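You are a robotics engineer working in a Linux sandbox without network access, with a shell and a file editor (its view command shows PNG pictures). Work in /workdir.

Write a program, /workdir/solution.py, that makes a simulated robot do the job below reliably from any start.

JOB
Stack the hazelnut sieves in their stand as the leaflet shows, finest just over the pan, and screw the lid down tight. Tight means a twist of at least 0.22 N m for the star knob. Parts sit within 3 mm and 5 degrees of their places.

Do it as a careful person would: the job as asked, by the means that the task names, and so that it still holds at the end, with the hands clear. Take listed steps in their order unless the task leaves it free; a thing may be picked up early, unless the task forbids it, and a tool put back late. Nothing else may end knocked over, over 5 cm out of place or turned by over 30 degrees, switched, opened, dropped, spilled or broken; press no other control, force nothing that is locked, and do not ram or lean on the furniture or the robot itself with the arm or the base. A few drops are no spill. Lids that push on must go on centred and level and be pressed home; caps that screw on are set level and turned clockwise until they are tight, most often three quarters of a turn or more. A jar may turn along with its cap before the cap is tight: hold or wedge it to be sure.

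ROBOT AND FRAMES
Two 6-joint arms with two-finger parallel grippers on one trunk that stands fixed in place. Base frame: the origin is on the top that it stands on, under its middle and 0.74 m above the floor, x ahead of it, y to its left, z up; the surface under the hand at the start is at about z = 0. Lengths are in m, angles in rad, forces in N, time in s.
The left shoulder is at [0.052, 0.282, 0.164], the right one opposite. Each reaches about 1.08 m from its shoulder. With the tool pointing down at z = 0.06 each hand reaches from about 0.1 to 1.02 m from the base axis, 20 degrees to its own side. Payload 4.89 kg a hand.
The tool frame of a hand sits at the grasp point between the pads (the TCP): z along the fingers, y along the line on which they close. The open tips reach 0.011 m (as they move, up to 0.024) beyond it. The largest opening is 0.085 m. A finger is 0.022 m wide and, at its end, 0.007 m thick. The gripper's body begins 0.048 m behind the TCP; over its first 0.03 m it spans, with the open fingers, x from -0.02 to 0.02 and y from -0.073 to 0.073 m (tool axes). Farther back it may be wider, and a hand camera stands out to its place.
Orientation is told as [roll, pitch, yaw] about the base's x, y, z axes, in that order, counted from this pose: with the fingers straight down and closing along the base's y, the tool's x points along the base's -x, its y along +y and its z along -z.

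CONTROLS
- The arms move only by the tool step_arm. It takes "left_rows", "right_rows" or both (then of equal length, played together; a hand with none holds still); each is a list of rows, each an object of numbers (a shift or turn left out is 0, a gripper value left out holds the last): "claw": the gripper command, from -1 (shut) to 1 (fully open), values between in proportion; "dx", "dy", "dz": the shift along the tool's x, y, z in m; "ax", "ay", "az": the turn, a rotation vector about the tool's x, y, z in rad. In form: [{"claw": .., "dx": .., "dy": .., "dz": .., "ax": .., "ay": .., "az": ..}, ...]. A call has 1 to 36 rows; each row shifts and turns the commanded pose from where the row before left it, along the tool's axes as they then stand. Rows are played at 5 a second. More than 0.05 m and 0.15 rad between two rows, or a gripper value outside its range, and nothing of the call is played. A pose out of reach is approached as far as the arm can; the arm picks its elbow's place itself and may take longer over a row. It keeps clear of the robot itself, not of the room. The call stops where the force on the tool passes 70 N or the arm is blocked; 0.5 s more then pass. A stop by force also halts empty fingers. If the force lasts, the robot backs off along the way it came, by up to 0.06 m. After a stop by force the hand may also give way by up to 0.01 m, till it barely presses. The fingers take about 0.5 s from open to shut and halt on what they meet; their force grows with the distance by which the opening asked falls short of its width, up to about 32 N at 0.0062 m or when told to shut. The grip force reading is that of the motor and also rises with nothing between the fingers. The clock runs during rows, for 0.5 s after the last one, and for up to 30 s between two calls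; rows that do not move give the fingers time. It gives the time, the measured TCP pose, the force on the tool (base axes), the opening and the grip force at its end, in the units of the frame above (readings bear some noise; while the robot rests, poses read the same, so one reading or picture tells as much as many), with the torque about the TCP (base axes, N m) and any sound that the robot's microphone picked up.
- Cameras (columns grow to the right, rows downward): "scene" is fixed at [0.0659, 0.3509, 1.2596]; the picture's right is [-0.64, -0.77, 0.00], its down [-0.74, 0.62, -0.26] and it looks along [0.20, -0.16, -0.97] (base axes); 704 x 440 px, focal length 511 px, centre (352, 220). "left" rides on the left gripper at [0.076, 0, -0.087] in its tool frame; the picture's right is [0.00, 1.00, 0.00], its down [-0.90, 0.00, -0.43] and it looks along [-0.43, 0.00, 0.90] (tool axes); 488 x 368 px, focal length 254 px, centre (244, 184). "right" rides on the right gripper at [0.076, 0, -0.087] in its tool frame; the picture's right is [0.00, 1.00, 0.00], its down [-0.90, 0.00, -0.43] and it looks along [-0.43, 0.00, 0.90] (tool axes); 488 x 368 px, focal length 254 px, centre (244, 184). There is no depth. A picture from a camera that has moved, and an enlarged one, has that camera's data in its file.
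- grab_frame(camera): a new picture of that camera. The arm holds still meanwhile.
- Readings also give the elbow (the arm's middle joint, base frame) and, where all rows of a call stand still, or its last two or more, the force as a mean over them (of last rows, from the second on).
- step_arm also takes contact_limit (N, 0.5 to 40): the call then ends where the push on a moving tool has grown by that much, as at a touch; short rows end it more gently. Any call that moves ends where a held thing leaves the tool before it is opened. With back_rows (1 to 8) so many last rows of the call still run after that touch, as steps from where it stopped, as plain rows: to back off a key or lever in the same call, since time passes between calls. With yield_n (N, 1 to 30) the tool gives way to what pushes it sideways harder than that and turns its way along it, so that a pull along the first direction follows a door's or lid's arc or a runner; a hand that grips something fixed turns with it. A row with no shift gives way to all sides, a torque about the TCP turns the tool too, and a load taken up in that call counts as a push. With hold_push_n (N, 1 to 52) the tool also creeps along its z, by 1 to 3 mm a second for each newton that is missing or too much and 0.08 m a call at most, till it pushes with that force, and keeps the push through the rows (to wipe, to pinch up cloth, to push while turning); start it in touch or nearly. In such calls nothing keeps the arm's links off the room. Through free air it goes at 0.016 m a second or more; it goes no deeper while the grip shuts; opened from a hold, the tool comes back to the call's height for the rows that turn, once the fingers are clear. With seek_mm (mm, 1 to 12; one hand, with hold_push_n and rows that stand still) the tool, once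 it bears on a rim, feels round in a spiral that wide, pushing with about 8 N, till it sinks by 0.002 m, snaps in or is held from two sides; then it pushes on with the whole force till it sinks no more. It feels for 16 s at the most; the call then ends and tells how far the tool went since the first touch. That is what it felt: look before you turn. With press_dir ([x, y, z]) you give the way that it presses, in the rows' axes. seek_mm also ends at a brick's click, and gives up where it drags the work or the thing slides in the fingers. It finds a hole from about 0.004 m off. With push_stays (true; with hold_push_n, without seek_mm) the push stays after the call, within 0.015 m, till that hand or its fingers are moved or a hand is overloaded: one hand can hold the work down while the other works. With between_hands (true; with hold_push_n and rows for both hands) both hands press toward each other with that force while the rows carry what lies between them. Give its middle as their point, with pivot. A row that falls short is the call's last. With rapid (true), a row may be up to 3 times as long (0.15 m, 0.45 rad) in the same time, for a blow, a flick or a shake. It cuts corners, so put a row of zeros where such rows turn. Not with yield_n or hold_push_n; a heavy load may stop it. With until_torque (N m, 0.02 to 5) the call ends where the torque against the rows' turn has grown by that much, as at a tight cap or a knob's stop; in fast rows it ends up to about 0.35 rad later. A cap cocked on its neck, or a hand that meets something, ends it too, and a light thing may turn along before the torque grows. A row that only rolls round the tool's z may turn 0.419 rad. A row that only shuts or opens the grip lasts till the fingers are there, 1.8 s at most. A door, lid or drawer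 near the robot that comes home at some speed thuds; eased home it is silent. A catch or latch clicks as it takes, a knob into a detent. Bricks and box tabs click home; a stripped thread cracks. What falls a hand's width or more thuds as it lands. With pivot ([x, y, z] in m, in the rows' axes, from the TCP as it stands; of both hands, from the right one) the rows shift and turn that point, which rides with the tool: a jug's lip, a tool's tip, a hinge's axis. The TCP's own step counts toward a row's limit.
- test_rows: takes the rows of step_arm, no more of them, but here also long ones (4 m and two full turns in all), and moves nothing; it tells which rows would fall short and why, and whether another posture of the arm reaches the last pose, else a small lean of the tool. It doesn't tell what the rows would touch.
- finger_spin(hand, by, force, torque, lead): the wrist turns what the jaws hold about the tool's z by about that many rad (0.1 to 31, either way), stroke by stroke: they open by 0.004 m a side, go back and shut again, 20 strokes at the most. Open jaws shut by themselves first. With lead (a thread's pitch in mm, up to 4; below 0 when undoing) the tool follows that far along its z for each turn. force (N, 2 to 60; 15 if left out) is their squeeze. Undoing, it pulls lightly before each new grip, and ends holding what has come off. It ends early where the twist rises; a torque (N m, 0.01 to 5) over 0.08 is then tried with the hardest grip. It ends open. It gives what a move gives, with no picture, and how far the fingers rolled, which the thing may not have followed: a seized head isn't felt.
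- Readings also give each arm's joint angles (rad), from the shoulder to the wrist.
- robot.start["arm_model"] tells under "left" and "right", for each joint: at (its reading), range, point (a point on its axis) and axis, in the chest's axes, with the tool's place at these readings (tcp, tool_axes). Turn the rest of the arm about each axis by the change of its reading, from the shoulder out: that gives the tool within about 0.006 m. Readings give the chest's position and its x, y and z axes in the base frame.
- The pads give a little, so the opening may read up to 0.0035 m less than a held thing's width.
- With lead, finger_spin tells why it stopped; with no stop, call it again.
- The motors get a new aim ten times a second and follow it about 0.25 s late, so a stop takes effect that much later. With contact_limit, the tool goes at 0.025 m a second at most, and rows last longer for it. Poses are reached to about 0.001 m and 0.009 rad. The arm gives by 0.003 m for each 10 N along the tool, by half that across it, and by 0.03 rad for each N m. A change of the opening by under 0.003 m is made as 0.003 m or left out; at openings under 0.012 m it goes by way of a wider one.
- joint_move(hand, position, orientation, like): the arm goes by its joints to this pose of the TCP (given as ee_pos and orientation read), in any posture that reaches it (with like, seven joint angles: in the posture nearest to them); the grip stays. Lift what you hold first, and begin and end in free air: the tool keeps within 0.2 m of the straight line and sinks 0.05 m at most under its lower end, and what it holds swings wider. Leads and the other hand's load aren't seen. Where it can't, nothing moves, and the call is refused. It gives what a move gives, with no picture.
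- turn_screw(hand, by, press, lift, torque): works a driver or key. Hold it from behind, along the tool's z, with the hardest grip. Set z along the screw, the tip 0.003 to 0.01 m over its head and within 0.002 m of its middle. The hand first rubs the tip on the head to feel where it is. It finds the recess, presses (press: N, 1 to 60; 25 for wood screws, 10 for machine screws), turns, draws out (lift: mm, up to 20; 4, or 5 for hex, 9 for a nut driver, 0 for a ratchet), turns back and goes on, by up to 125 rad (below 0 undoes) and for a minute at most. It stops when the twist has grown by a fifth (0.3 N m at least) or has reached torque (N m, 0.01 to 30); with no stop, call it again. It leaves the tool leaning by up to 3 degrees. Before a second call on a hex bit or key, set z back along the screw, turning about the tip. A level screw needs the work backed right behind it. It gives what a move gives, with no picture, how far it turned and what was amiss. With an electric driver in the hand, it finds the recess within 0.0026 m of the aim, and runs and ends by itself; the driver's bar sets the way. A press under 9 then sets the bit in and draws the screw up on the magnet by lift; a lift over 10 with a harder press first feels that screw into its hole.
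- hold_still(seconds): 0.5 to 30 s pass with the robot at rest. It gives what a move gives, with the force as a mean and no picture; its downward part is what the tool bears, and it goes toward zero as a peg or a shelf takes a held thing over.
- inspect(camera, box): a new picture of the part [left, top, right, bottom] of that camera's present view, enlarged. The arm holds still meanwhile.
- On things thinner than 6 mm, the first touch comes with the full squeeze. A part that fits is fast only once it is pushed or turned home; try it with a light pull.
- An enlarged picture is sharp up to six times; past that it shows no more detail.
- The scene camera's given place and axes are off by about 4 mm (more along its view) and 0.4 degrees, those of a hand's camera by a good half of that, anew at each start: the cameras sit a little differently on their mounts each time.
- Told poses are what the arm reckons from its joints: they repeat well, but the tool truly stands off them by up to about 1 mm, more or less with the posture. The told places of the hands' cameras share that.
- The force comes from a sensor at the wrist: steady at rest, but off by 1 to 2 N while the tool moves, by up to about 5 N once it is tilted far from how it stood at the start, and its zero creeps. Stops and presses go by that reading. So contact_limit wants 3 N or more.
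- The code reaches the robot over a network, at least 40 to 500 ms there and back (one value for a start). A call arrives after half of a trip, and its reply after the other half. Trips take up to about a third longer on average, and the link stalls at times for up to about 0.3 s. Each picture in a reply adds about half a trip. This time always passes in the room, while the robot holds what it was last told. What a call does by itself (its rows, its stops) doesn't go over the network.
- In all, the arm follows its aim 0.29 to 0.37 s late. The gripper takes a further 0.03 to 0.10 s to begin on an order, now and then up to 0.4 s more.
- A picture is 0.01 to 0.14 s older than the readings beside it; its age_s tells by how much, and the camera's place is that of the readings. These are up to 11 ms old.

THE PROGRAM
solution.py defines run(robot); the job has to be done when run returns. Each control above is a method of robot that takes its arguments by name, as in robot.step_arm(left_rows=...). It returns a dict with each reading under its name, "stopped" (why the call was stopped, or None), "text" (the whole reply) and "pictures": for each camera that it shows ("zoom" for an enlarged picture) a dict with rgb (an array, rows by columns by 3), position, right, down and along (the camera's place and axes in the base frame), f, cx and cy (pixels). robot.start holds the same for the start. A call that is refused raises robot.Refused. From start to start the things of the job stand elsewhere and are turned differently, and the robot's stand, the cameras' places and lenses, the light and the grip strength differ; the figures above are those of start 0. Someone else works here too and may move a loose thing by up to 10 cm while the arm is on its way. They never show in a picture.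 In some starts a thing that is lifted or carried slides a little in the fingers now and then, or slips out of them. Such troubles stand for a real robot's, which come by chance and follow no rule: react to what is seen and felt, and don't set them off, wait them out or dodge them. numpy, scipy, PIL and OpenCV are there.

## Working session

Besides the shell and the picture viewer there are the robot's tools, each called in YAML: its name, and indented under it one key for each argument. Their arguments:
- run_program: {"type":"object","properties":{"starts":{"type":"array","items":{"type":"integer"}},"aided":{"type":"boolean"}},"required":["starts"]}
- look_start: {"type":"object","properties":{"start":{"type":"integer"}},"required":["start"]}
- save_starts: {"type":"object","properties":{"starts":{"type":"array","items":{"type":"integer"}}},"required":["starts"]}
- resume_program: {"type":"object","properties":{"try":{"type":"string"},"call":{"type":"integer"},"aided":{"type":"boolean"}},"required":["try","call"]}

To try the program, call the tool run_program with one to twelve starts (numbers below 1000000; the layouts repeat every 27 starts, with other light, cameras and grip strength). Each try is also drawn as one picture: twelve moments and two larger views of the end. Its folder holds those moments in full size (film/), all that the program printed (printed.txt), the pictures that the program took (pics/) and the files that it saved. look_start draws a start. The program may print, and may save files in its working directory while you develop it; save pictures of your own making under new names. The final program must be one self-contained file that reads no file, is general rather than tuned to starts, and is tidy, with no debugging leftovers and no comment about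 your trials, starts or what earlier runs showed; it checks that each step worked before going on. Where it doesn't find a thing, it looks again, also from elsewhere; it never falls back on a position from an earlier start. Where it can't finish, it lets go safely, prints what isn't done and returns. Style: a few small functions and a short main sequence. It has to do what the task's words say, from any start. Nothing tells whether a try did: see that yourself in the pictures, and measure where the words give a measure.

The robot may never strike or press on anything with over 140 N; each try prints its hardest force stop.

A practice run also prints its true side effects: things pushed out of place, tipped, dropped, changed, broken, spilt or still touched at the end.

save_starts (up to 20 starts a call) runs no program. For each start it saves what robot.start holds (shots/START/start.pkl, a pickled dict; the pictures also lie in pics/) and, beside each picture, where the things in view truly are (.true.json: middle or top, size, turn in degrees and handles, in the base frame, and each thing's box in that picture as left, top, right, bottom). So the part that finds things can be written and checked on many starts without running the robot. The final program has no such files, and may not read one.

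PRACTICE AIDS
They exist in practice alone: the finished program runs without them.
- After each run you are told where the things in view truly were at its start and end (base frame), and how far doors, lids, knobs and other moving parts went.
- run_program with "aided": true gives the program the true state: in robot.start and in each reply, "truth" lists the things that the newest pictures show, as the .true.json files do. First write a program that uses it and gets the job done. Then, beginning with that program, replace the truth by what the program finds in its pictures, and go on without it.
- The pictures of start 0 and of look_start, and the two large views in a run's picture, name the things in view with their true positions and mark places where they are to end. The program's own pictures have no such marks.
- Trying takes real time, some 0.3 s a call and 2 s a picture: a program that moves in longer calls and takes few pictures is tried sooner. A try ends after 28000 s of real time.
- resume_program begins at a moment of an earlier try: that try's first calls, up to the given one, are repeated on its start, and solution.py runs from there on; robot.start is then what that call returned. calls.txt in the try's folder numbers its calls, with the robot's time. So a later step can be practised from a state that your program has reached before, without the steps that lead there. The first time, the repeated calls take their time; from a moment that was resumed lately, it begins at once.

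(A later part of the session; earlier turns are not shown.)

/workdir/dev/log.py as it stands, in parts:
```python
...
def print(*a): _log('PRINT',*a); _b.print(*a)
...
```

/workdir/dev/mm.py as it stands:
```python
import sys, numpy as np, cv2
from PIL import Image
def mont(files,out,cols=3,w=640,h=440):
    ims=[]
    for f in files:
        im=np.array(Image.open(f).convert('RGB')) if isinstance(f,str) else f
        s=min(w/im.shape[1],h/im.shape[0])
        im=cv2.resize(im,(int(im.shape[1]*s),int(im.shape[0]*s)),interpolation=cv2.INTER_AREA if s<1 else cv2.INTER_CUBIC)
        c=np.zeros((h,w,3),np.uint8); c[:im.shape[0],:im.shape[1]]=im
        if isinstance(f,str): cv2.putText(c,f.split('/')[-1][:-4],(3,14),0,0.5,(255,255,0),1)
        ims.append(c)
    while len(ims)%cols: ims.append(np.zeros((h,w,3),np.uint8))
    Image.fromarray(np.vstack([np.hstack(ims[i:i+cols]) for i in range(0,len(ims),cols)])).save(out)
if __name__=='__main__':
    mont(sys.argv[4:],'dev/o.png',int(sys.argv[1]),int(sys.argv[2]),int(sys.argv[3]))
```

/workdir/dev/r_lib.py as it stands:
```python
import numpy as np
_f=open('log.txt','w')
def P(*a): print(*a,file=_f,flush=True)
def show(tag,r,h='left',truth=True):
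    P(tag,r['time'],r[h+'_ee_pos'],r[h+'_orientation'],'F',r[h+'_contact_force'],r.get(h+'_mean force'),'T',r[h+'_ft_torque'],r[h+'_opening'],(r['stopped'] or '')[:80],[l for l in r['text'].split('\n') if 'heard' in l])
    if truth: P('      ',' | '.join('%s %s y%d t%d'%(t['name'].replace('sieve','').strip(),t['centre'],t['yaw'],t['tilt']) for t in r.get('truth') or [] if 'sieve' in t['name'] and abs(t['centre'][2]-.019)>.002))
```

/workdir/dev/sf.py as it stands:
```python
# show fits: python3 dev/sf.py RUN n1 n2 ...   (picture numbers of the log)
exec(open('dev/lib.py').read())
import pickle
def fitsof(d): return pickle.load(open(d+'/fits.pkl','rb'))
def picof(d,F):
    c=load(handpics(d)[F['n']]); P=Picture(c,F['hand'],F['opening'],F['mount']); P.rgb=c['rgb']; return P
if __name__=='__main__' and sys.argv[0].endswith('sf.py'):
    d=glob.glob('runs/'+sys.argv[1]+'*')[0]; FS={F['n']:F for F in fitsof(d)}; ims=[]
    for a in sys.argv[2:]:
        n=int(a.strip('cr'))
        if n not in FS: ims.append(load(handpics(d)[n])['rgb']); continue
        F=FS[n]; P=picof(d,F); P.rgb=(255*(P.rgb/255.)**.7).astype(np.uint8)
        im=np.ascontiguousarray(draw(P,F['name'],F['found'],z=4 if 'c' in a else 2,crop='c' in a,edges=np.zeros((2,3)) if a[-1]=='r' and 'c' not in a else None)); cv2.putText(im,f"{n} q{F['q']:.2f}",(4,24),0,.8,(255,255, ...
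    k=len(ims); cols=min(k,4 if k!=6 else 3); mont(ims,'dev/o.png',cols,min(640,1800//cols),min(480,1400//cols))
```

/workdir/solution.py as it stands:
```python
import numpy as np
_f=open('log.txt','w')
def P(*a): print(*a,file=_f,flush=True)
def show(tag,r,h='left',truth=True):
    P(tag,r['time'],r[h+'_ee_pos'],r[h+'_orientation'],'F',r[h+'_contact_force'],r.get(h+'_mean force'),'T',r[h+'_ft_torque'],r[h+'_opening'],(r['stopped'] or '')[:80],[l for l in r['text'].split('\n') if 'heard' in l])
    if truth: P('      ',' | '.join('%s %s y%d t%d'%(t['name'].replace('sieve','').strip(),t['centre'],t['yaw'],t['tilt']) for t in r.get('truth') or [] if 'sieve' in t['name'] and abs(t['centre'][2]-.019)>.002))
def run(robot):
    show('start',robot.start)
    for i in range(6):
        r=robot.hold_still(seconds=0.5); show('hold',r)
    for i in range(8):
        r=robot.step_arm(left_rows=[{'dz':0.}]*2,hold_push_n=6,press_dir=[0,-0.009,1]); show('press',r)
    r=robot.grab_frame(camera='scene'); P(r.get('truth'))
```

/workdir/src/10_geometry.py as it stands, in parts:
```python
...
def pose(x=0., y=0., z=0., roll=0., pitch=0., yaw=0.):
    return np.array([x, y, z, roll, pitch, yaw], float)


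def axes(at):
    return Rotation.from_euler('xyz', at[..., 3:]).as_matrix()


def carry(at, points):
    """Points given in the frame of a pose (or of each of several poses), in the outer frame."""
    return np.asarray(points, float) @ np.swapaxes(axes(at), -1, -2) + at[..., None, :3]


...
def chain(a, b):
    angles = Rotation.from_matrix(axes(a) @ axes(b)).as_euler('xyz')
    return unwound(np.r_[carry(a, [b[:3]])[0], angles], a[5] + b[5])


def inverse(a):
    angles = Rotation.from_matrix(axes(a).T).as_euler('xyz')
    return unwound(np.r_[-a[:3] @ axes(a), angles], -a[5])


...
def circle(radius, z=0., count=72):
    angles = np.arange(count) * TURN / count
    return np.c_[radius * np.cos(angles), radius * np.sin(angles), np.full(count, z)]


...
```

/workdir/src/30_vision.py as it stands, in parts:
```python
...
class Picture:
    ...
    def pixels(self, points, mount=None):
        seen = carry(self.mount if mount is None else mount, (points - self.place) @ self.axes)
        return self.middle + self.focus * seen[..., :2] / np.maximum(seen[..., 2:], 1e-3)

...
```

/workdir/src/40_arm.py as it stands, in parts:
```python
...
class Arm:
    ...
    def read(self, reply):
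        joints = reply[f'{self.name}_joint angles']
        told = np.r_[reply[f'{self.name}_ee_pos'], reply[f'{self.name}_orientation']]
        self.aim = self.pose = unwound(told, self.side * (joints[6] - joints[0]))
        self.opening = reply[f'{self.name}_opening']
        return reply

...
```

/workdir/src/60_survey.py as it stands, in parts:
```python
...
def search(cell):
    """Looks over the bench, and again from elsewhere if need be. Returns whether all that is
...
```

```bash
cd /workdir; cat dev/r_lib.py - > solution.py <<'E'
def burst(r): return any(t['tilt']>2 for t in r['truth'] if 'sieve' in t['name'])
def run(robot):
    show('start',robot.start)
    for step,lim,n in ((.001,3,10),(.002,3,10),(.003,4,10)):
        for i in range(n):
            r=robot.step_arm(left_rows=[{'dz':-.004}])
            r=robot.step_arm(left_rows=[{'dz':step}]*int(.010/step+.5),contact_limit=lim); show('touch %g %g'%(step,lim),r,truth=burst(r))
            if burst(r): return
    for f in (2,3,4,5,6):
        for i in range(2):
            r=robot.step_arm(left_rows=[{'dz':0.}]*30,hold_push_n=f,press_dir=[0,-0.009,1]); show('press %g'%f,r,truth=burst(r))
            if burst(r): return
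E
```

```text
(no output)
```

resume_program:
  try: "029_start67"
  call: 152
  aided: true

```text
start 67: the program ran to its end; ended at 403 s after 70 calls; force stops 1, the hardest at 73 N; side effects: sv blue is still touched; picture: runs/032_start67/film.png
truly, at the start (base frame, m): sieve pan middle [0.504, -0.392, 0.02], turned -72.0 degrees; red sieve middle [0.5, -0.046, 0.02], turned 47.0 degrees; yellow sieve middle [0.34, 0.486, 0.02], turned 83.0 degrees; green sieve middle [0.144, -0.024, 0.02], turned 96.0 degrees; blue sieve middle [0.193, 0.203, 0.02], turned -124.0 degrees; sieve lid middle [0.436, 0.226, 0.019], turned 73.0 degrees; star knob middle [0.055, -0.223, 0.01], turned 27.0 degrees; leaflet middle [0.645, 0.344, 0.133], turned -88.0 degrees
truly, at the end (base frame, m): sieve pan middle [0.33, 0.02, 0.05], turned -7.0 degrees; red sieve middle [0.331, 0.019, 0.082], turned 100.0 degrees; yellow sieve middle [0.33, 0.019, 0.114], turned -39.0 degrees; green sieve middle [0.329, 0.019, 0.146], turned 45.0 degrees; blue sieve middle [0.329, 0.019, 0.178], turned 177.0 degrees; sieve lid middle [0.436, 0.226, 0.019], turned 73.0 degrees; star knob middle [0.055, -0.223, 0.01], turned 27.0 degrees; star knob middle [0.343, -0.221, 0.01], turned 49.0 degrees
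```

```bash
cd /workdir; cat $(ls -d runs/* | tail -1)/log.txt | cut -c1-200
```

```text
start 251.6 [0.2787, -0.0097, 0.193] [0.009, 0.0, -1.046] F [0.3, 0.0, 0.7] None T [-0.02, 0.03, 0.03] 0.0028 stopped in row 14 (left hand): the force on the tool changed by as much as was a []
       pan [0.33, 0.019, 0.05] y5 t0 | red [0.33, 0.02, 0.082] y122 t0 | yellow [0.33, 0.02, 0.114] y-22 t0 | green [0.33, 0.02, 0.146] y53 t0 | blue [0.329, 0.02, 0.178] y176 t0
touch 0.001 3 254.6 [0.2787, -0.0096, 0.1927] [0.009, 0.0, -1.046] F [-0.3, -0.4, 1.0] None T [0.05, -0.03, -0.01] 0.0028 stopped in row 7 (left hand): the force on the tool changed by as much as was 
touch 0.001 3 257.7 [0.2786, -0.0098, 0.1929] [0.009, 0.0, -1.046] F [-0.1, -0.3, 0.7] None T [0.03, -0.02, -0.02] 0.0028 stopped in row 7 (left hand): the force on the tool changed by as much as was 
touch 0.001 3 260.8 [0.2784, -0.0097, 0.193] [0.009, 0.0, -1.046] F [0.1, 0.1, 0.6] None T [-0.01, 0.03, 0.01] 0.0028 stopped in row 7 (left hand): the force on the tool changed by as much as was as [
touch 0.001 3 264.0 [0.2786, -0.0096, 0.1929] [0.009, 0.0, -1.046] F [0.0, -0.3, 0.8] None T [0.04, 0.01, -0.01] 0.0028 stopped in row 7 (left hand): the force on the tool changed by as much as was as
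touch 0.001 3 267.1 [0.2784, -0.0097, 0.1931] [0.009, 0.0, -1.046] F [0.1, -0.3, 0.5] None T [0.04, 0.02, -0.01] 0.0028 stopped in row 7 (left hand): the force on the tool changed by as much as was as
touch 0.001 3 270.3 [0.2789, -0.0092, 0.192] [0.009, 0.002, -1.046] F [-0.5, -0.2, -1.0] None T [0.0, -0.03, -0.02] 0.0028 stopped in row 7 (left hand): the force on the tool changed by as much as was
touch 0.001 3 273.9 [0.2787, -0.0095, 0.1907] [0.009, -0.002, -1.046] F [-0.3, -0.5, 0.8] None T [-0.03, -0.08, 0.0] 0.0028 stopped in row 9 (left hand): the force on the tool changed by as much as wa
touch 0.001 3 277.1 [0.279, -0.0102, 0.1909] [0.007, -0.002, -1.046] F [-0.2, 0.0, 0.3] None T [-0.05, -0.11, 0.01] 0.0028 stopped in row 7 (left hand): the force on the tool changed by as much as was
touch 0.001 3 280.3 [0.2788, -0.0102, 0.1907] [0.007, -0.002, -1.045] F [-0.6, -0.2, 0.4] None T [-0.03, -0.12, 0.03] 0.0028 stopped in row 7 (left hand): the force on the tool changed by as much as w
touch 0.001 3 283.5 [0.2789, -0.0099, 0.1906] [0.007, -0.002, -1.046] F [0.1, -0.3, 0.7] None T [-0.03, -0.01, -0.01] 0.0028 stopped in row 7 (left hand): the force on the tool changed by as much as w
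touch 0.002 3 286.2 [0.2787, -0.01, 0.1908] [0.007, -0.002, -1.046] F [0.1, 0.1, 1.0] None T [-0.1, -0.03, 0.01] 0.0024 stopped in row 5 (left hand): the force on the tool changed by as much as was as
touch 0.002 3 288.8 [0.2785, -0.0099, 0.1907] [0.007, -0.002, -1.045] F [0.1, -0.3, 0.7] None T [-0.04, -0.05, 0.0] 0.0024 stopped in row 4 (left hand): the force on the tool changed by as much as was
touch 0.002 3 291.4 [0.2786, -0.01, 0.1906] [0.007, 0.0, -1.045] F [0.2, -0.3, 0.7] None T [0.0, 0.01, 0.0] 0.0024 stopped in row 4 (left hand): the force on the tool changed by as much as was as []
touch 0.002 3 294.0 [0.2787, -0.0099, 0.1909] [0.007, 0.0, -1.045] F [0.6, -0.1, 0.7] None T [-0.02, 0.05, 0.01] 0.0024 stopped in row 4 (left hand): the force on the tool changed by as much as was as
touch 0.002 3 296.6 [0.279, -0.0099, 0.1907] [0.007, 0.0, -1.046] F [0.4, 0.1, 0.8] None T [-0.03, 0.06, 0.0] 0.0024 stopped in row 4 (left hand): the force on the tool changed by as much as was as []
touch 0.002 3 299.5 [0.2784, -0.0096, 0.1907] [0.007, 0.002, -1.046] F [-0.4, 0.0, 1.1] None T [-0.03, -0.04, 0.02] 0.0028 stopped in row 5 (left hand): the force on the tool changed by as much as was
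touch 0.002 3 302.1 [0.2785, -0.0096, 0.1903] [0.007, 0.0, -1.046] F [0.0, -0.1, 0.7] None T [-0.04, -0.02, 0.0] 0.0024 stopped in row 4 (left hand): the force on the tool changed by as much as was as
touch 0.002 3 304.7 [0.2792, -0.0095, 0.1908] [0.005, 0.0, -1.046] F [-0.2, 0.1, 0.9] None T [-0.06, -0.02, 0.01] 0.0028 stopped in row 4 (left hand): the force on the tool changed by as much as was a
touch 0.002 3 307.4 [0.279, -0.0098, 0.1907] [0.007, 0.002, -1.045] F [-0.2, -0.2, 0.5] None T [-0.01, -0.03, 0.02] 0.0028 stopped in row 4 (left hand): the force on the tool changed by as much as was
touch 0.002 3 310.0 [0.2787, -0.0095, 0.1906] [0.007, 0.002, -1.045] F [-0.2, -0.1, 0.4] None T [0.01, 0.0, 0.0] 0.0024 stopped in row 4 (left hand): the force on the tool changed by as much as was as
touch 0.003 4 312.6 [0.2783, -0.0099, 0.1906] [0.007, 0.001, -1.045] F [0.0, -0.5, 0.5] None T [0.06, -0.02, 0.0] 0.0024 stopped in row 3 (left hand): the force on the tool changed by as much as was a
touch 0.003 4 315.1 [0.2788, -0.0095, 0.1906] [0.007, 0.002, -1.046] F [-0.1, -0.3, 0.9] None T [0.04, -0.01, 0.0] 0.0028 stopped in row 3 (left hand): the force on the tool changed by as much as was 
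touch 0.003 4 317.7 [0.2788, -0.0094, 0.1907] [0.007, 0.0, -1.045] F [0.3, -0.1, 0.8] None T [-0.05, 0.02, 0.01] 0.0028 stopped in row 3 (left hand): the force on the tool changed by as much as was as
touch 0.003 4 320.2 [0.2784, -0.0093, 0.1909] [0.007, 0.002, -1.045] F [-0.1, 0.5, 0.8] None T [-0.01, 0.04, 0.01] 0.0028 stopped in row 3 (left hand): the force on the tool changed by as much as was 
touch 0.003 4 322.7 [0.2784, -0.0096, 0.1908] [0.007, 0.002, -1.045] F [0.2, -0.4, 1.0] None T [-0.03, 0.01, 0.01] 0.0024 stopped in row 3 (left hand): the force on the tool changed by as much as was 
touch 0.003 4 325.2 [0.279, -0.0093, 0.1909] [0.007, 0.002, -1.045] F [-0.3, 0.1, 0.6] None T [-0.04, -0.04, 0.02] 0.0024 stopped in row 3 (left hand): the force on the tool changed by as much as was 
touch 0.003 4 327.8 [0.2787, -0.0093, 0.1907] [0.007, 0.002, -1.045] F [0.5, -0.3, 1.2] None T [0.03, 0.06, -0.01] 0.0028 stopped in row 3 (left hand): the force on the tool changed by as much as was 
touch 0.003 4 330.3 [0.2785, -0.0095, 0.1907] [0.007, 0.002, -1.045] F [0.2, 0.0, 1.6] None T [0.0, 0.02, 0.0] 0.0024 stopped in row 3 (left hand): the force on the tool changed by as much as was as [
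touch 0.003 4 332.8 [0.2784, -0.0097, 0.1906] [0.007, 0.002, -1.045] F [0.2, -0.4, 1.1] None T [0.03, 0.03, -0.01] 0.0024 stopped in row 3 (left hand): the force on the tool changed by as much as was 
touch 0.003 4 335.3 [0.2782, -0.0096, 0.1906] [0.007, 0.002, -1.046] F [0.2, -0.1, 0.9] None T [0.01, -0.02, 0.0] 0.0024 stopped in row 3 (left hand): the force on the tool changed by as much as was a
press 2 342.1 [0.2781, -0.0096, 0.1906] [0.007, 0.002, -1.046] F [-0.3, 0.1, 0.7] [-0.18, 0.1, 0.65] T [-0.02, -0.01, -0.01] 0.0024  []
press 2 349.0 [0.2781, -0.0096, 0.1906] [0.005, 0.001, -1.045] F [-0.5, 0.2, 0.5] [-0.31, 0.14, 0.64] T [-0.03, -0.03, -0.01] 0.0024  []
press 3 355.3 [0.2786, -0.011, 0.1936] [0.005, -0.002, -1.043] F [0.7, 0.2, -1.1] [-0.32, 0.19, 1.92] T [0.0, 0.02, 0.02] 0.0024 stopped in row 28 (left hand): the force on the tool passed its limit a
press 3 362.2 [0.2785, -0.0111, 0.1912] [0.005, -0.002, -1.043] F [-0.2, -0.3, 0.7] [-0.14, -0.39, 1.31] T [0.11, -0.06, 0.0] 0.0028  []
press 4 369.0 [0.2786, -0.011, 0.1911] [0.004, -0.002, -1.043] F [-0.1, -0.5, 1.2] [-0.14, -0.29, 2.82] T [0.12, -0.04, 0.0] 0.0024  []
press 4 375.9 [0.2786, -0.011, 0.191] [0.004, 0.0, -1.043] F [-0.3, -0.2, 3.5] [-0.18, -0.29, 2.77] T [0.16, -0.01, 0.0] 0.0024  []
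press 5 382.8 [0.2786, -0.011, 0.191] [0.004, 0.0, -1.043] F [-0.2, 0.0, 3.5] [-0.28, -0.14, 3.4] T [0.13, 0.0, 0.0] 0.0024  []
press 5 389.6 [0.2785, -0.011, 0.191] [0.004, -0.002, -1.043] F [-0.4, -0.1, 3.5] [-0.32, -0.1, 3.45] T [0.12, -0.02, 0.01] 0.0024  []
press 6 396.5 [0.2785, -0.011, 0.191] [0.004, -0.002, -1.043] F [-0.8, 0.5, 5.8] [-0.57, 0.14, 4.71] T [0.11, -0.02, 0.01] 0.0024  []
press 6 403.4 [0.2786, -0.011, 0.191] [0.004, -0.002, -1.043] F [-0.4, 0.0, 3.7] [-0.59, 0.17, 4.51] T [0.1, -0.04, 0.02] 0.0024  []
```

```bash
cd /workdir; cat > dev/t27.py <<'E'
import re,glob,numpy as np
np.set_printoptions(precision=1,suppress=True,linewidth=200)
num=lambda s:np.array([float(x) for x in re.findall(r'-?\d+\.?\d*(?:e-?\d+)?',s)])
for d in sorted(glob.glob('runs/02[3-9]*')):
    L=open(d+'/log.txt').read().split('\n'); M={};S={};B={'left':[],'right':[]}; arm=None; hand=None
    for l in L:
        if ' calib ' in l:
            a=l.split()[2]; g=re.findall(r'\[(.*?)\]',l); M[a]=num(g[0])*1000; S[a]=num(g[1])*1000
        if ' approach ' in l: arm=l.split()[2]; hand=num(re.findall(r'\[(.*?)\]',l)[0])
        if re.search(r'check_hold<(fetch|take) (pan|red|yel|gre|blu)',l) and hand is not None:
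            v=num(re.findall(r'\[(.*?)\]',l)[1]); c,s=np.cos(hand[5]),np.sin(hand[5])
            B[arm].append([c*v[0]+s*v[1],-s*v[0]+c*v[1],v[2]])
    for a in M:
        if B[a]: print(d[5:],a[0],'mount',M[a],'stand',S[a][:2],'bias',np.median(B[a],0),len(B[a]))
E
python3 dev/t27.py; cat dev/lib.py | head -50; cat dev/ba2.py | head -60
```

```text
027_start83 l mount [-1.1  1.4 -0.3  0.9  1.  -3.4] stand [330.7 -31. ] bias [ 1.  -0.   0.1] 2
027_start83 r mount [-0.4 -3.2  1.8 -4.7 -0.5 -1.5] stand [330.1 -30.8] bias [ 1.8 -0.1  0. ] 3
027_start84 l mount [-0.5  1.7  0.9  0.6  0.1  6.2] stand [ 380.7 -129.5] bias [ 0.7 -0.  -1. ] 1
027_start84 r mount [ 2.7 -1.4 -0.3 -3.6  1.5  1.8] stand [ 380.4 -129.6] bias [ 1.4  0.1 -0.1] 4
027_start85 l mount [-0.3  0.5 -1.3 -0.2 -4.8 -0.2] stand [378.8 170.8] bias [-1.1  0.   0. ] 3
027_start85 r mount [-2.2 -0.  -0.3 -4.4  2.8 -7.1] stand [379.2 169.4] bias [ 0.4 -0.4 -0.1] 2
027_start87 l mount [ 1.8 -0.5  2.6 -2.3 -0.9  2.3] stand [378.4  20.7] bias [ 0.1  0.  -0.7] 3
027_start87 r mount [-0.2 -0.3  1.6 -0.1  2.8  1.5] stand [377.8  19.7] bias [-0.  -0.1 -1.5] 2
027_start90 l mount [ 0.7 -1.2 -0.5 -0.6 -2.8 -1.5] stand [378.8  21.2] bias [-0.2 -0.   0. ] 1
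027_start90 r mount [-0.6  1.2  6.8  0.2  2.1 -4.4] stand [378.3  19.5] bias [ 0.5  0.  -2.1] 6
027_start93 l mount [ 0.1  0.5 -1.5 -0.4 -0.2 -3.1] stand [380.8  69.9] bias [2.  0.3 0.1] 3
027_start93 r mount [-1.  -1.  -0.8 -2.3  2.5 -6.4] stand [380.5  69.8] bias [ 0.4  0.2 -0.7] 2
028_start56 l mount [ 2.2 -1.8 -0.5 -0.6 -2.3 -1.1] stand [328.4 -30.5] bias [ 0.6 -0.3 -0. ] 2
028_start56 r mount [-1.8 -0.1 -0.3 -1.8 -4.  -1.5] stand [329.2 -30.5] bias [ 0.7 -0.2  0.3] 3
028_start57 l mount [-2.5 -0.4 -0.3 -4.  -3.2 -8.8] stand [ 380.3 -131.3] bias [ 0.   0.  -0.4] 1
028_start57 r mount [-0.7 -0.8  1.3  0.6  0.1 -6.9] stand [ 380.  -129.9] bias [ 1.5  0.  -0.2] 4
028_start67 l mount [ 2.5  0.3  3.  -2.2 -0.8  1.1] stand [329.6  19.3] bias [ 1.2 -0.1 -0.3] 3
028_start67 r mount [ 1.1 -1.6 -0.1 -3.4 -1.4  3. ] stand [330.4  20.4] bias [ 1.1 -0.1 -0.3] 2
028_start83 l mount [-0.1  1.2 -0.5  0.5 -2.5 -0.5] stand [330.7 -31. ] bias [ 1.  -0.4  0.2] 2
028_start83 r mount [-0.7 -2.9  2.  -3.7  0.8 -1.3] stand [330.3 -31. ] bias [ 1.6 -0.  -0.2] 4
029_start56 l mount [ 1.6 -2.  -0.3 -1.4 -0.6 -2.5] stand [328.3 -30.6] bias [ 0.6 -0.2  0.2] 2
029_start56 r mount [-1.9 -0.3 -0.5 -2.  -3.2 -2.3] stand [329.3 -30.6] bias [ 0.1 -0.7  0.1] 3
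029_start67 l mount [ 2.9  0.1  2.8 -2.9 -1.7  0.1] stand [329.5  19.2] bias [ 0.1 -1.  -0.1] 3
029_start67 r mount [ 0.7 -1.6 -0.2 -3.5 -0.1 -0.9] stand [330.3  20.2] bias [0.1 0.1 0. ] 3
029_start85 l mount [-0.2 -0.2 -1.3 -2.4 -5.5  1.2] stand [378.7 170.9] bias [-0.1 -0.3 -0.1] 3
029_start85 r mount [-2.   0.1 -0.3 -3.4  1.8 -2.6] stand [379.2 169.4] bias [ 0.1  0.2 -0.5] 2
029_start90 l mount [ 0.6 -1.  -0.5 -0.  -2.5 -2.3] stand [378.8  21.1] bias [-0.5 -0.   0.6] 3
029_start90 r mount [-0.7  1.   7.1  0.1  2.1 -4.7] stand [378.3  19.4] bias [ 0.4  0.1 -2. ] 5
import glob,json,re,sys,time,os,numpy as np,cv2
sys.path.insert(0,'dev');from u import load,save
from mm import mont
for f in ('00_head','10_geometry','20_parts','30_vision'): exec(open(f'src/{f}.py').read())
LAY=json.load(open('dev/layouts.json'))
np.set_printoptions(precision=4,suppress=True,linewidth=170)
CAM=np.array([[0,1,0],[.9035,0,.4286],[.4286,0,-.9035]]).T
def pic(f,opening=.085,mount=None):
    c=load(f); M=np.array([c['right'],c['down'],c['along']]).T
    R=Rotation.from_matrix(M@CAM.T); p=c['position']-R.apply([-.0763,0,.087])
    P=Picture(c,np.r_[p,R.as_euler('xyz')],opening,pose() if mount is None else mount); P.rgb=c['rgb']; P.file=f; return P
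def startof(f): return int(re.search(r'(?:start|shots/)(\d+)',f).group(1))
def truth(s,name):
    k={'pan':'sieve pan','lid':'sieve lid','knob':'star knob'}.get(name,name+' sieve')
    return [t for t in LAY[str(s%27)] if t['name']==k]
def handpics(d): return [f for f in sorted(glob.glob(d+'/pics/*.png')) if re.search('left|right',f)]
def draw(P,name,at,z=2,crop=False,edges=None):
    im=cv2.resize(P.rgb,None,fx=z,fy=z,interpolation=cv2.INTER_CUBIC); e=SHAPES[name].edges(carry(inverse(at),[P.place])[0]) if edges is None else edges; e=e[:len(e)//2]
    uv=(P.pixels(carry(at,e))+.5)*z-.5
    for u,v in uv.clip(-1e4,1e4): cv2.circle(im,(int(u*16),int(v*16)),14,(255,0,255),-1,cv2.LINE_AA,4)
    if crop:
        a=np.maximum(uv.min(0)-12*z,0).astype(int);b=(uv.max(0)+12*z).astype(int);im=im[a[1]:b[1],a[0]:b[0]]
    return im
def handof(P):
    R=Rotation.from_matrix(P.axes@CAM.T); return np.r_[P.place-R.apply([-.0763,0,.087]),R.as_euler('xyz')]
exec(open('dev/lib.py').read())
import pickle
V,mounts,poses=pickle.load(open('dev/ba.pkl','rb'))
views=[]
for a,b,c,dd in V:
    P=Picture.__new__(Picture); P.__dict__.update(dd); views.append((a,b,c,P))
```

```bash
cd /workdir; cat dev/r_lib.py - > solution.py <<'E'
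def run(robot):
    h='right'
    show('start',robot.start,h)
    r=robot.step_arm(right_rows=[{'dz':.003}]*14,contact_limit=4); show('touch',r,h)
    r=robot.step_arm(right_rows=[{'dz':0.}]*8,hold_push_n=6,press_dir=[0,0,1]); show('press',r,h)
    r=robot.hold_still(seconds=.5); show('hold',r,h)
    r=robot.step_arm(right_rows=[{'claw':-.3}]); show('open',r,h)
    r=robot.step_arm(right_rows=[{'dz':-.035}]*2); show('up',r,h)
E
```

```text
(no output)
```

resume_program:
  try: "029_start90"
  call: 61
  aided: true

```text
start 90: the program ran to its end; ended at 123 s after 5 calls; force stops 0; side effects: none; picture: runs/033_start90/film.png
truly, at the start (base frame, m): sieve pan middle [0.478, -0.265, 0.02], turned -153.0 degrees; red sieve middle [0.574, -0.018, 0.02], turned -48.0 degrees; yellow sieve middle [0.272, 0.35, 0.02], turned 44.0 degrees; green sieve middle [0.181, -0.17, 0.02], turned 57.0 degrees; blue sieve middle [0.202, 0.133, 0.02], turned 116.0 degrees; sieve lid middle [0.465, 0.247, 0.019], turned -79.0 degrees; star knob middle [0.334, -0.257, 0.01], turned -15.0 degrees; star knob middle [0.227, -0.379, 0.01], turned 74.0 degrees; leaflet middle [0.686, 0.333, 0.133], turned -91.0 degrees
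truly, at the end (base frame, m): sieve pan middle [0.38, 0.02, 0.05], turned -90.0 degrees; red sieve middle [0.574, -0.018, 0.02], turned -48.0 degrees; yellow sieve middle [0.272, 0.35, 0.02], turned 44.0 degrees; green sieve middle [0.181, -0.17, 0.02], turned 57.0 degrees; blue sieve middle [0.202, 0.133, 0.02], turned 116.0 degrees; sieve lid middle [0.465, 0.247, 0.019], turned -79.0 degrees; star knob middle [0.334, -0.257, 0.01], turned -15.0 degrees; star knob middle [0.227, -0.379, 0.01], turned 74.0 degrees; leaflet middle [0.686, 0.333, 0.133], turned -91.0 degrees
```

```bash
cd /workdir; cat $(ls -d runs/* | tail -1)/log.txt | cut -c1-200
```

```text
start 113.3 [0.3218, 0.0349, 0.1037] [0.0, -0.004, 1.3] F [-0.4, 0.3, -2.0] None T [-0.01, 0.03, -0.01] 0.0029  []
       pan [0.378, 0.019, 0.087] y-94 t1
touch 116.4 [0.3215, 0.0348, 0.0743] [0.0, -0.002, 1.3] F [-0.6, 0.4, -2.3] None T [-0.02, 0.02, -0.01] 0.0029 stopped in row 12 (right hand): the force on the tool changed by as much as was  []
       pan [0.377, 0.019, 0.058] y-94 t1
press 119.0 [0.3227, 0.0354, 0.0715] [-0.005, -0.002, 1.302] F [2.8, 1.0, 0.7] [-0.05, 1.37, 2.44] T [-0.07, 0.01, 0.05] 0.0029  []
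       pan [0.379, 0.02, 0.056] y-94 t2
hold 120.3 [0.3228, 0.0353, 0.0714] [-0.005, -0.002, 1.302] F [2.7, 0.8, 0.7] [2.74, 0.82, 0.74] T [-0.07, 0.0, 0.06] 0.0029  []
       pan [0.379, 0.02, 0.056] y-94 t2
open 121.6 [0.3218, 0.0342, 0.0704] [-0.005, -0.002, 1.302] F [-0.2, 0.1, -0.5] [0.45, 0.53, -0.21] T [-0.01, -0.03, 0.01] 0.03  []
       pan [0.38, 0.02, 0.05] y-90 t0
up 123.0 [0.3217, 0.0347, 0.1399] [-0.007, -0.004, 1.302] F [-0.6, 0.2, -0.6] None T [-0.02, -0.07, -0.01] 0.03  []
       pan [0.38, 0.02, 0.05] y-90 t0
```

```bash
cd /workdir; cat > dev/t28.py <<'E'
# stand fitted in the picture of the held part, against the outcome of the touch
exec(open('dev/sf.py').read().split("if __name__")[0])
import copy
num=lambda s:np.array([float(x) for x in re.findall(r'-?\d+\.?\d*(?:e-?\d+)?',s)])
def hull(P,pts): cv2.fillConvexPoly(P.free,cv2.convexHull(P.pixels(pts).round().astype(np.int32)),0)
np.set_printoptions(precision=1)
for d in [g for a in sys.argv[1:] for g in sorted(glob.glob('runs/'+a+'*'))]:
    L=open(d+'/log.txt').read().split('\n'); FS={F['n']:F for F in fitsof(d)}; S={}
    for i,l in enumerate(L):
        if ' calib ' in l: v=num(re.findall(r'\[(.*?)\]',l)[1]); S[l.split()[2]]=pose(v[0],v[1],yaw=v[2])
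        if "{'contact_limit': 4}" in l and 'check_hold<put' in L[i-1] and 'hold_push' in L[i+1]:
            F=FS[int(re.search(r'fit#(\d+)',L[i-1]).group(1))]; arm=l.split()[1]; name=F['name']
            if name=='knob': continue
            level=(RINGS+('lid',)).index(name); top=PLATE_TOP+level*NESTING
            P=picof(d,F); hull(P,carry(F['found'],SHAPES[name].points))
            if level: hull(P,carry(S[arm],np.r_[circle(.061,.039),circle(.061,top+.009)]))
            hand=num(re.findall(r'\[(.*?)\]',l)[0]); held=chain(inverse(F['hand']),F['found']); at=chain(hand,held)
            out=[]
            for play in (pose(.004,.004),pose(.004,.004,.004)):
                f,q=fit(P,'stand',S[arm],play); out+=[(f-S[arm])[:3]*1000,round(q,2)]
            print(d[5:],arm[0],'%6s'%name,'stand',S[arm][:2]*1000,'high %4.1f'%((at[2]-top)*1000),'at',(at-S[arm])[:2]*1000,'seen',*out,flush=True)
E
timeout 500 python3 dev/t28.py 027_start87 027_start90 028_start56 029_start56 029_start67 027_start83
```

```text
027_start87 r    pan stand [377.8  19.7] high  4.3 at [ 0.3 -0.5] seen [ 0.4 -0.3  0. ] 0.82 [ 0.4 -0.3 -0. ] 0.82
027_start87 r    red stand [377.8  19.7] high  3.1 at [0.8 0.3] seen [0.7 0.  0. ] 0.69 [0.7 0.  0. ] 0.69
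027_start87 l yellow stand [378.4  20.7] high -0.8 at [ 1.2 -0.1] seen [-0.3 -0.   0. ] 0.72 [-0.3 -0.   0. ] 0.72
027_start87 l  green stand [378.4  20.7] high -1.3 at [ 0.8 -0.8] seen [-0.9 -0.   0. ] 0.73 [-0.8 -0.  -0. ] 0.74
027_start87 l   blue stand [378.4  20.7] high -0.4 at [ 0.2 -0.5] seen [-0.  0.  0.] 0.65 [ 0.  0. -0.] 0.65
027_start87 l    lid stand [378.4  20.7] high -0.0 at [-0.1 -0.4] seen [ 0. -0.  0.] 0.6 [ 0. -0. -0.] 0.6
027_start87 l    lid stand [378.4  20.7] high  0.3 at [ 0.3 -0.1] seen [0.3 0.  0. ] 0.5 [ 0.3 -0.   0. ] 0.5
027_start90 r    pan stand [378.3  19.5] high  1.5 at [0.8 0.4] seen [1.  0.5 0. ] 0.81 [ 1.   0.4 -0. ] 0.8
027_start90 r    red stand [378.3  19.5] high -0.5 at [0.  0.5] seen [1.1 0.5 0. ] 0.63 [ 1.1  0.5 -0. ] 0.64
027_start90 l yellow stand [378.8  21.2] high -0.7 at [ 0.7 -0.8] seen [-0.3 -0.   0. ] 0.71 [-0.3 -0.   0. ] 0.71
027_start90 r  green stand [378.3  19.5] high -2.8 at [0.6 0.7] seen [ 0. -0.  0.] 0.73 [ 0. -0. -0.] 0.72
027_start90 r   blue stand [378.3  19.5] high -1.4 at [ 0.4 -0. ] seen [0.6 0.  0. ] 0.64 [0.6 0.  0. ] 0.64
027_start90 l    lid stand [378.8  21.2] high -0.2 at [0.4 0.1] seen [-0.9 -0.   0. ] 0.65 [-0.9 -0.  -0. ] 0.65
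028_start56 r    pan stand [329.2 -30.5] high -1.1 at [0.7 0.4] seen [-0.2  0.6  0. ] 0.81 [-0.2  0.6  0. ] 0.81
028_start56 r    red stand [329.2 -30.5] high -0.9 at [0.7 0.5] seen [-0.5  0.3  0. ] 0.68 [-0.5  0.3 -0. ] 0.68
028_start56 l yellow stand [328.4 -30.5] high -1.0 at [ 0.3 -0. ] seen [0.7 0.2 0. ] 0.7 [0.7 0.2 0. ] 0.7
028_start56 r  green stand [329.2 -30.5] high -1.5 at [ 0.4 -0.2] seen [ 0.  -0.2  0. ] 0.4 [ 0.  -0.3  0. ] 0.4
028_start56 l   blue stand [328.4 -30.5] high -1.3 at [-0.2 -0.9] seen [0. 0. 0.] 0.62 [0.1 0.  0. ] 0.63
028_start56 l    lid stand [328.4 -30.5] high -0.7 at [-0.6  0.2] seen [-0.9  0.   0. ] 0.64 [-1.  0.  0.] 0.64
029_start56 r    pan stand [329.3 -30.6] high -0.5 at [0.6 0.3] seen [-0.2  0.5  0. ] 0.83 [-0.2  0.5  0. ] 0.82
029_start56 r    red stand [329.3 -30.6] high -0.1 at [ 0.9 -0.1] seen [-0.2 -0.   0. ] 0.69 [-0.3  0.   0.2] 0.69
029_start56 l yellow stand [328.3 -30.6] high -1.1 at [ 0.9 -0.2] seen [ 0.3 -0.   0. ] 0.69 [ 0.3 -0.  -0. ] 0.7
029_start56 r  green stand [329.3 -30.6] high  8.1 at [-0.4  0.1] seen [0.3 0.  0. ] 0.53 [ 0.2 -0.   0. ] 0.53
029_start56 r  green stand [329.3 -30.6] high -0.2 at [-0.3 -0.1] seen [0.2 0.  0. ] 0.51 [0.  0.1 0. ] 0.51
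029_start56 l   blue stand [328.3 -30.6] high -0.5 at [0.6 0. ] seen [-0.   0.3  0. ] 0.63 [-0.   0.4 -0. ] 0.62
029_start56 l    lid stand [328.3 -30.6] high -0.2 at [0.3 0.1] seen [-0.6  0.   0. ] 0.63 [-0.7 -0.   0. ] 0.63
029_start67 r    pan stand [330.3  20.2] high -1.1 at [ 0.6 -0. ] seen [0.  0.1 0. ] 0.78 [0.  0.1 0. ] 0.78
029_start67 r    red stand [330.3  20.2] high -1.8 at [-0.2 -0.6] seen [ 0.6 -0.   0. ] 0.68 [ 0.6 -0.  -0. ] 0.68
029_start67 l yellow stand [329.5  19.2] high -0.8 at [ 1.1 -0.4] seen [-0.4  0.   0. ] 0.73 [-0.4  0.   0. ] 0.73
029_start67 l  green stand [329.5  19.2] high -1.0 at [ 0.  -0.3] seen [ 0. -0.  0.] 0.71 [-0. -0. -0.] 0.71
029_start67 l   blue stand [329.5  19.2] high -1.1 at [-0.1 -0.7] seen [0.4 0.  0. ] 0.78 [ 0.2 -0.   0. ] 0.79
029_start67 r   blue stand [330.3  20.2] high -6.0 at [ 0.1 -0.6] seen [ 0.2 -0.   0. ] 0.53 [ 0.2 -0.   0. ] 0.53
027_start83 r    pan stand [330.1 -30.8] high -1.6 at [1.4 0.7] seen [0.7 0.4 0. ] 0.8 [0.7 0.4 0. ] 0.8
027_start83 r    red stand [330.1 -30.8] high -1.0 at [0.3 0.6] seen [ 1.1 -0.   0. ] 0.65 [ 1.1 -0.  -0. ] 0.65
027_start83 l yellow stand [330.7 -31. ] high  0.8 at [ 0.9 -0.2] seen [ 0.4 -0.   0. ] 0.69 [ 0.4 -0.  -0. ] 0.7
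027_start83 r  green stand [330.1 -30.8] high -2.4 at [ 0.6 -0.6] seen [0. 0. 0.] 0.34 [ 0. -0.  0.] 0.34
027_start83 l   blue stand [330.7 -31. ] high -0.3 at [-0.   0.1] seen [-0.   0.6  0. ] 0.69 [-0.   0.6  0. ] 0.69
027_start83 l    lid stand [330.7 -31. ] high -0.1 at [-0.  0.] seen [-1. -0.  0.] 0.64 [-0.9 -0.  -0. ] 0.64
```

```bash
cd /workdir; cat > dev/t29.py <<'E'
# free fits of rings on the bench at close range, against the first fit in the hand
exec(open('dev/sf.py').read().split("if __name__")[0])
np.set_printoptions(precision=1)
for d in [g for a in sys.argv[1:] for g in sorted(glob.glob('runs/'+a+'*'))]:
    FS=fitsof(d)
    for i,F in enumerate(FS):
        if F['who'].startswith('take') and F['name'] not in('knob',) and i+1<len(FS) and FS[i+1]['who'].startswith('check_hold') and F['opening']>.02 and F['hand'][2]<.06:
            P=picof(d,F); R=axes(pose(yaw=F['hand'][5])).T
            f,q=fit(P,F['name'],F['found'],pose(.008,.008,.012)); G=FS[i+1]; P2=picof(d,G)
            g,q2=fit(P2,F['name'],G['guess'],pose(.012,.012,.012,.1,.2,.05*(F['name']=='lid')),G['pivot'])
            print(d[5:],'mz %4.1f'%(F['mount'][2]*1000),'%6s'%F['name'],'bench',R@(f-F['found'])[:3]*1000,'%.2f'%q,'hand',R@(G['found']-G['guess'])[:3]*1000,'%.2f'%G['q'],'loose',R@(g-G['guess'])[:3]*1000,'%.2f'%q2,'op %.1f'%(G['opening']*1000),'z %.1f'%(F['hand'][2]*1000),flush=True)
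E
timeout 500 python3 dev/t29.py 027_start87 027_start90 029_start90 029_start56 029_start67 027_start83
```

```text
027_start87 mz  1.6    pan bench [ 0.2  0.2 -0.7] 0.82 hand [-0.6 -0.2 -1.4] 0.57 loose [-0.9 -0.8 -0.7] 0.83 op 4.8 z 35.4
027_start87 mz  1.6    red bench [ 0.1  0.1 -0.5] 0.81 hand [ 0.5 -0.  -1.7] 0.60 loose [ 0.5 -0.  -1.6] 0.87 op 2.8 z 35.9
027_start87 mz  2.6 yellow bench [ 0.1  0.3 -1. ] 0.68 hand [ 0.1  0.  -0.5] 0.53 loose [ 0.1  0.1 -0.6] 0.73 op 4.4 z 35.4
027_start87 mz  2.6  green bench [ 0.  -0.1 -0.1] 0.84 hand [ 0.1  0.  -0.8] 0.58 loose [-0.3  0.6 -0.1] 0.88 op 4.4 z 34.9
027_start87 mz  2.6   blue bench [-0.  -0.  -0.1] 0.91 hand [-0.9 -0.1 -0.7] 0.63 loose [-0.9 -0.1 -0.7] 0.91 op 4.8 z 36.0
027_start87 mz  2.6    lid bench [ 0.1 -0.  -0.2] 0.85 hand [ 1.5 -0.4  0. ] 0.59 loose [ 1.5 -0.6  0. ] 0.82 op 24.8 z 43.2
027_start87 mz  2.6    lid bench [ 0.2  0.1 -0.3] 0.84 hand [ 1.7 -0.7 -0. ] 0.58 loose [ 1.7 -0.8 -0. ] 0.83 op 24.8 z 43.4
027_start90 mz  6.8    pan bench [-0.3  0.5 -2.1] 0.79 hand [ 0.3 -0.3 -4.3] 0.56 loose [ 0.5  0.3 -5.3] 0.77 op 4.3 z 36.3
027_start90 mz  6.8    red bench [ 0.4 -0.6 -1.4] 0.73 hand [ 0.2  0.8 -0.8] 0.51 loose [ 0.2  0.8 -0.8] 0.80 op 4.3 z 35.1
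027_start90 mz  6.8    red bench [ 0.3  0.8 -2.1] 0.75 hand [-0.2 -0.2 -2.6] 0.59 loose [-0.3 -0.3 -2.5] 0.85 op 3.6 z 36.0
027_start90 mz -0.5 yellow bench [ 0.   0.  -0.3] 0.76 hand [-0.2  0.  -0. ] 0.52 loose [-0.1  0.2 -0.3] 0.71 op 4.1 z 35.0
027_start90 mz  6.8  green bench [ 0.3  0.5 -1.7] 0.82 hand [ 0.7  0.6 -3.7] 0.59 loose [ 0.8  0.8 -3.9] 0.78 op 4.3 z 35.3
027_start90 mz  6.8  green bench [ 0.3 -0.6 -1.4] 0.79 hand [ 0.9  0.2 -1.7] 0.57 loose [ 0.8  0.7 -1.2] 0.82 op 3.6 z 35.2
027_start90 mz  6.8   blue bench [ 0.5  1.7 -1.8] 0.85 hand [ 0.6 -0.1 -0.3] 0.64 loose [ 0.6 -0.  -0.3] 0.86 op 4.3 z 34.2
027_start90 mz -0.5    lid bench [ 0.   0.  -0.1] 0.84 hand [0.4 0.3 0.7] 0.62 loose [0.5 0.5 0.6] 0.81 op 24.7 z 43.1
029_start90 mz  7.1    pan bench [ 0.1 -0.3 -0.8] 0.69 hand [-0.5  0.1 -2.3] 0.77 loose [-0.5 -0.  -2.5] 0.76 op 2.9 z 36.0
029_start90 mz -0.5    red bench [ 0. -0. -0.] 0.82 hand [-0.4 -0.   0.6] 0.89 loose [-0.3 -0.6  0. ] 0.89 op 4.8 z 34.4
029_start90 mz -0.5 yellow bench [ 0.   0.1 -0.3] 0.76 hand [-0.8 -0.1  0.9] 0.87 loose [-0.7 -0.1  0.9] 0.87 op 5.3 z 35.2
029_start90 mz  7.1  green bench [ 0.3 -0.3 -1. ] 0.75 hand [ 0.   0.7 -1.8] 0.74 loose [ 0.   0.9 -1.6] 0.74 op 2.9 z 36.0
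029_start90 mz  7.1  green bench [ 0.3 -0.3 -1. ] 0.74 hand [ 0.5  0.2 -2.8] 0.83 loose [ 0.3  0.9 -1.8] 0.78 op 2.4 z 35.6
029_start90 mz  7.1  green bench [ 0.3 -0.7 -1.2] 0.74 hand [ 0.4  0.  -2. ] 0.83 loose [ 0.3  0.2 -1.9] 0.82 op 2.4 z 35.2
029_start90 mz  7.1  green bench [ 0.4 -0.4 -1.2] 0.85 hand [ 0.5  0.  -1.8] 0.80 loose [ 0.5  0.1 -1.8] 0.80 op 2.4 z 35.2
029_start56 mz -0.5    pan bench [ 0.1 -0.1 -0.3] 0.76 hand [ 0.1 -0.7 -0. ] 0.78 loose [ 0.1 -0.7 -0.1] 0.78 op 4.5 z 35.4
029_start56 mz -0.5    red bench [ 0.1 -0.2 -0.5] 0.84 hand [ 1.  -0.8  0.1] 0.85 loose [ 1.1 -0.9  0. ] 0.84 op 3.9 z 35.4
029_start56 mz -0.3 yellow bench [ 0.  -0.1 -0.2] 0.92 hand [ 0.   0.1 -0.8] 0.95 loose [-0.1  0.5 -0.5] 0.92 op 3.9 z 35.9
029_start56 mz -0.5  green bench [ 0.3  0.1 -0.3] 0.83 hand [-0.3 -0.2  0.4] 0.89 loose [-0.4 -0.3  0.5] 0.89 op 4.8 z 35.7
029_start56 mz -0.3   blue bench [ 0.1 -0.1 -0.4] 0.91 hand [ 1.2 -0.5  1.2] 0.93 loose [ 1.2 -0.6  1. ] 0.95 op 3.1 z 35.1
029_start56 mz -0.3    lid bench [ 0.   0.  -0.2] 0.91 hand [-0.6 -0.2  0.8] 0.85 loose [-0.6 -0.3  0.8] 0.85 op 24.9 z 42.8
029_start67 mz -0.2    pan bench [ 0.1 -0.2 -0.8] 0.79 hand [ 1.   0.1 -0.5] 0.82 loose [ 1.   0.1 -0.5] 0.82 op 4.8 z 35.8
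029_start67 mz -0.2    red bench [ 0.   0.2 -0.3] 0.82 hand [ 0.1 -0.6  0. ] 0.86 loose [ 0.1 -0.7  0.1] 0.85 op 3.6 z 35.1
029_start67 mz  2.8 yellow bench [ 0.   0.  -0.2] 0.79 hand [-0.6 -1.1 -0.7] 0.77 loose [-0.7 -1.2 -0.6] 0.77 op 4.1 z 35.6
029_start67 mz  2.8  green bench [ 0.2 -0.3 -0.8] 0.88 hand [ 2.1 -0.3 -0.1] 0.87 loose [ 2.3 -0.6 -0.3] 0.90 op 4.1 z 35.8
029_start67 mz  2.8   blue bench [ 0.   0.1 -0.1] 0.75 hand [ 0.1 -1.  -0.1] 0.83 loose [ 0.1 -1.1 -0. ] 0.83 op 2.8 z 35.2
029_start67 mz -0.2   blue bench [-0.  -0.1  0.2] 0.79 hand [-0.5  0.2  0.6] 0.90 loose [-0.5  0.2  0.6] 0.88 op 3.6 z 52.4
027_start83 mz  1.8    pan bench [ 0.1 -0.1 -0.5] 0.71 hand [ 0.6  0.1 -0.7] 0.51 loose [ 0.7 -0.4 -1.3] 0.76 op 4.4 z 35.4
027_start83 mz  1.8    red bench [ 0.1 -0.2 -0.5] 0.84 hand [ 1.8 -0.   0.4] 0.54 loose [ 1.9 -0.3  0.1] 0.83 op 3.9 z 34.6
027_start83 mz -0.3 yellow bench [ 0.  -0.  -0.1] 0.84 hand [ 0.4 -0.   0.3] 0.55 loose [ 0.7 -1.  -0.6] 0.86 op 3.9 z 36.1
027_start83 mz  1.8  green bench [-0.1  0.1 -0.8] 0.79 hand [ 3.1 -0.5 -0. ] 0.61 loose [ 3.2 -0.7  0.2] 0.94 op 4.7 z 35.4
027_start83 mz -0.3   blue bench [-0.   0.  -0.1] 0.74 hand [ 1.6  0.  -0.1] 0.64 loose [ 1.6  0.2 -0. ] 0.91 op 2.9 z 35.6
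027_start83 mz -0.3    lid bench [-0.1 -0.   0.1] 0.88 hand [ 0.2 -0.7  0.6] 0.60 loose [ 0.2 -0.9  0.6] 0.82 op 24.7 z 43.1
```

```bash
cd /workdir; cat > dev/r_touch.py <<'E'
def state(r): return [(t['name'],t['yaw'],t['tilt']) for t in r['truth'] if 'sieve' in t['name'] and 'blue' not in t['name'] and 'lid' not in t['name']]
def run(robot):
    last=state(robot.start); z=robot.start['left_ee_pos'][2]
    for i in range(70):
        r=robot.step_arm(left_rows=[{'dz':-.007}])
        r=robot.step_arm(left_rows=[{'dz':STEP}]*int(.014/STEP+.5),contact_limit=LIM)
        now=state(r); dz=r['left_ee_pos'][2]-z; z+=dz
        if any(abs(a[1]-b[1])>1 or a[2]>1 for a,b in zip(now,last)) or abs(dz)>.0008 or 'passed' in (r['stopped'] or ''): show('kick %d dz %.4f'%(i,dz),r)
        last=now
        if any(a[2]>2 for a in now): break
    show('end %d'%i,r)
E
(cat dev/r_lib.py; echo "STEP,LIM=.003,4"; cat dev/r_touch.py) > solution.py
```

```text
(no output)
```

resume_program:
  try: "029_start67"
  call: 152
  aided: true

```text
start 67: the program ran to its end; ended at 295 s after 32 calls; force stops 1, the hardest at 117 N; side effects: sv blue is still touched; picture: runs/034_start67/film.png
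truly, at the start (base frame, m): sieve pan middle [0.504, -0.392, 0.02], turned -72.0 degrees; red sieve middle [0.5, -0.046, 0.02], turned 47.0 degrees; yellow sieve middle [0.34, 0.486, 0.02], turned 83.0 degrees; green sieve middle [0.144, -0.024, 0.02], turned 96.0 degrees; blue sieve middle [0.193, 0.203, 0.02], turned -124.0 degrees; sieve lid middle [0.436, 0.226, 0.019], turned 73.0 degrees; star knob middle [0.055, -0.223, 0.01], turned 27.0 degrees; leaflet middle [0.645, 0.344, 0.133], turned -88.0 degrees
truly, at the end (base frame, m): sieve pan middle [0.329, 0.016, 0.057], turned -2.0 degrees; red sieve middle [0.329, 0.016, 0.089], turned 107.0 degrees; yellow sieve middle [0.33, 0.017, 0.121], turned -32.0 degrees; green sieve middle [0.329, 0.018, 0.153], turned 43.0 degrees; blue sieve middle [0.329, 0.019, 0.187], turned 177.0 degrees; sieve lid middle [0.436, 0.226, 0.019], turned 73.0 degrees; star knob middle [0.055, -0.223, 0.01], turned 27.0 degrees; star knob middle [0.343, -0.221, 0.01], turned 49.0 degrees
```

```bash
cd /workdir; cat $(ls -d runs/* | tail -1)/log.txt | cut -c1-200; (cat dev/r_lib.py; echo "STEP,LIM=.001,3"; cat dev/r_touch.py) > solution.py
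```

```text
kick 15 dz 0.0074 295.2 [0.2784, -0.0108, 0.1997] [0.035, -0.005, -1.042] F [-2.0, 0.7, 10.6] None T [0.26, -0.71, 0.08] 0.0032 stopped in row 5 (left hand): the force on the tool passed its limit at 
       pan [0.329, 0.015, 0.056] y-3 t4 | red [0.33, 0.017, 0.088] y106 t4 | yellow [0.331, 0.019, 0.12] y-33 t4 | green [0.331, 0.02, 0.157] y44 t2 | blue [0.329, 0.019, 0.189] y177 t2
end 15 295.2 [0.2784, -0.0108, 0.1997] [0.035, -0.005, -1.042] F [-2.0, 0.7, 10.6] None T [0.26, -0.71, 0.08] 0.0032 stopped in row 5 (left hand): the force on the tool passed its limit at 117 N (t []
       pan [0.329, 0.015, 0.056] y-3 t4 | red [0.33, 0.017, 0.088] y106 t4 | yellow [0.331, 0.019, 0.12] y-33 t4 | green [0.331, 0.02, 0.157] y44 t2 | blue [0.329, 0.019, 0.189] y177 t2
```

resume_program:
  try: "029_start67"
  call: 152
  aided: true

```text
start 67: the program ran to its end; ended at 517 s after 140 calls; force stops 0; side effects: sv blue is still touched; picture: runs/035_start67/film.png
truly, at the start (base frame, m): sieve pan middle [0.504, -0.392, 0.02], turned -72.0 degrees; red sieve middle [0.5, -0.046, 0.02], turned 47.0 degrees; yellow sieve middle [0.34, 0.486, 0.02], turned 83.0 degrees; green sieve middle [0.144, -0.024, 0.02], turned 96.0 degrees; blue sieve middle [0.193, 0.203, 0.02], turned -124.0 degrees; sieve lid middle [0.436, 0.226, 0.019], turned 73.0 degrees; star knob middle [0.055, -0.223, 0.01], turned 27.0 degrees; leaflet middle [0.645, 0.344, 0.133], turned -88.0 degrees
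truly, at the end (base frame, m): sieve pan middle [0.33, 0.02, 0.05], turned 4.0 degrees; red sieve middle [0.33, 0.02, 0.082], turned 104.0 degrees; yellow sieve middle [0.329, 0.02, 0.114], turned -37.0 degrees; green sieve middle [0.329, 0.02, 0.146], turned 42.0 degrees; blue sieve middle [0.329, 0.02, 0.178], turned 176.0 degrees; sieve lid middle [0.436, 0.226, 0.019], turned 73.0 degrees; star knob middle [0.055, -0.223, 0.01], turned 27.0 degrees; star knob middle [0.343, -0.221, 0.01], turned 49.0 degrees
```

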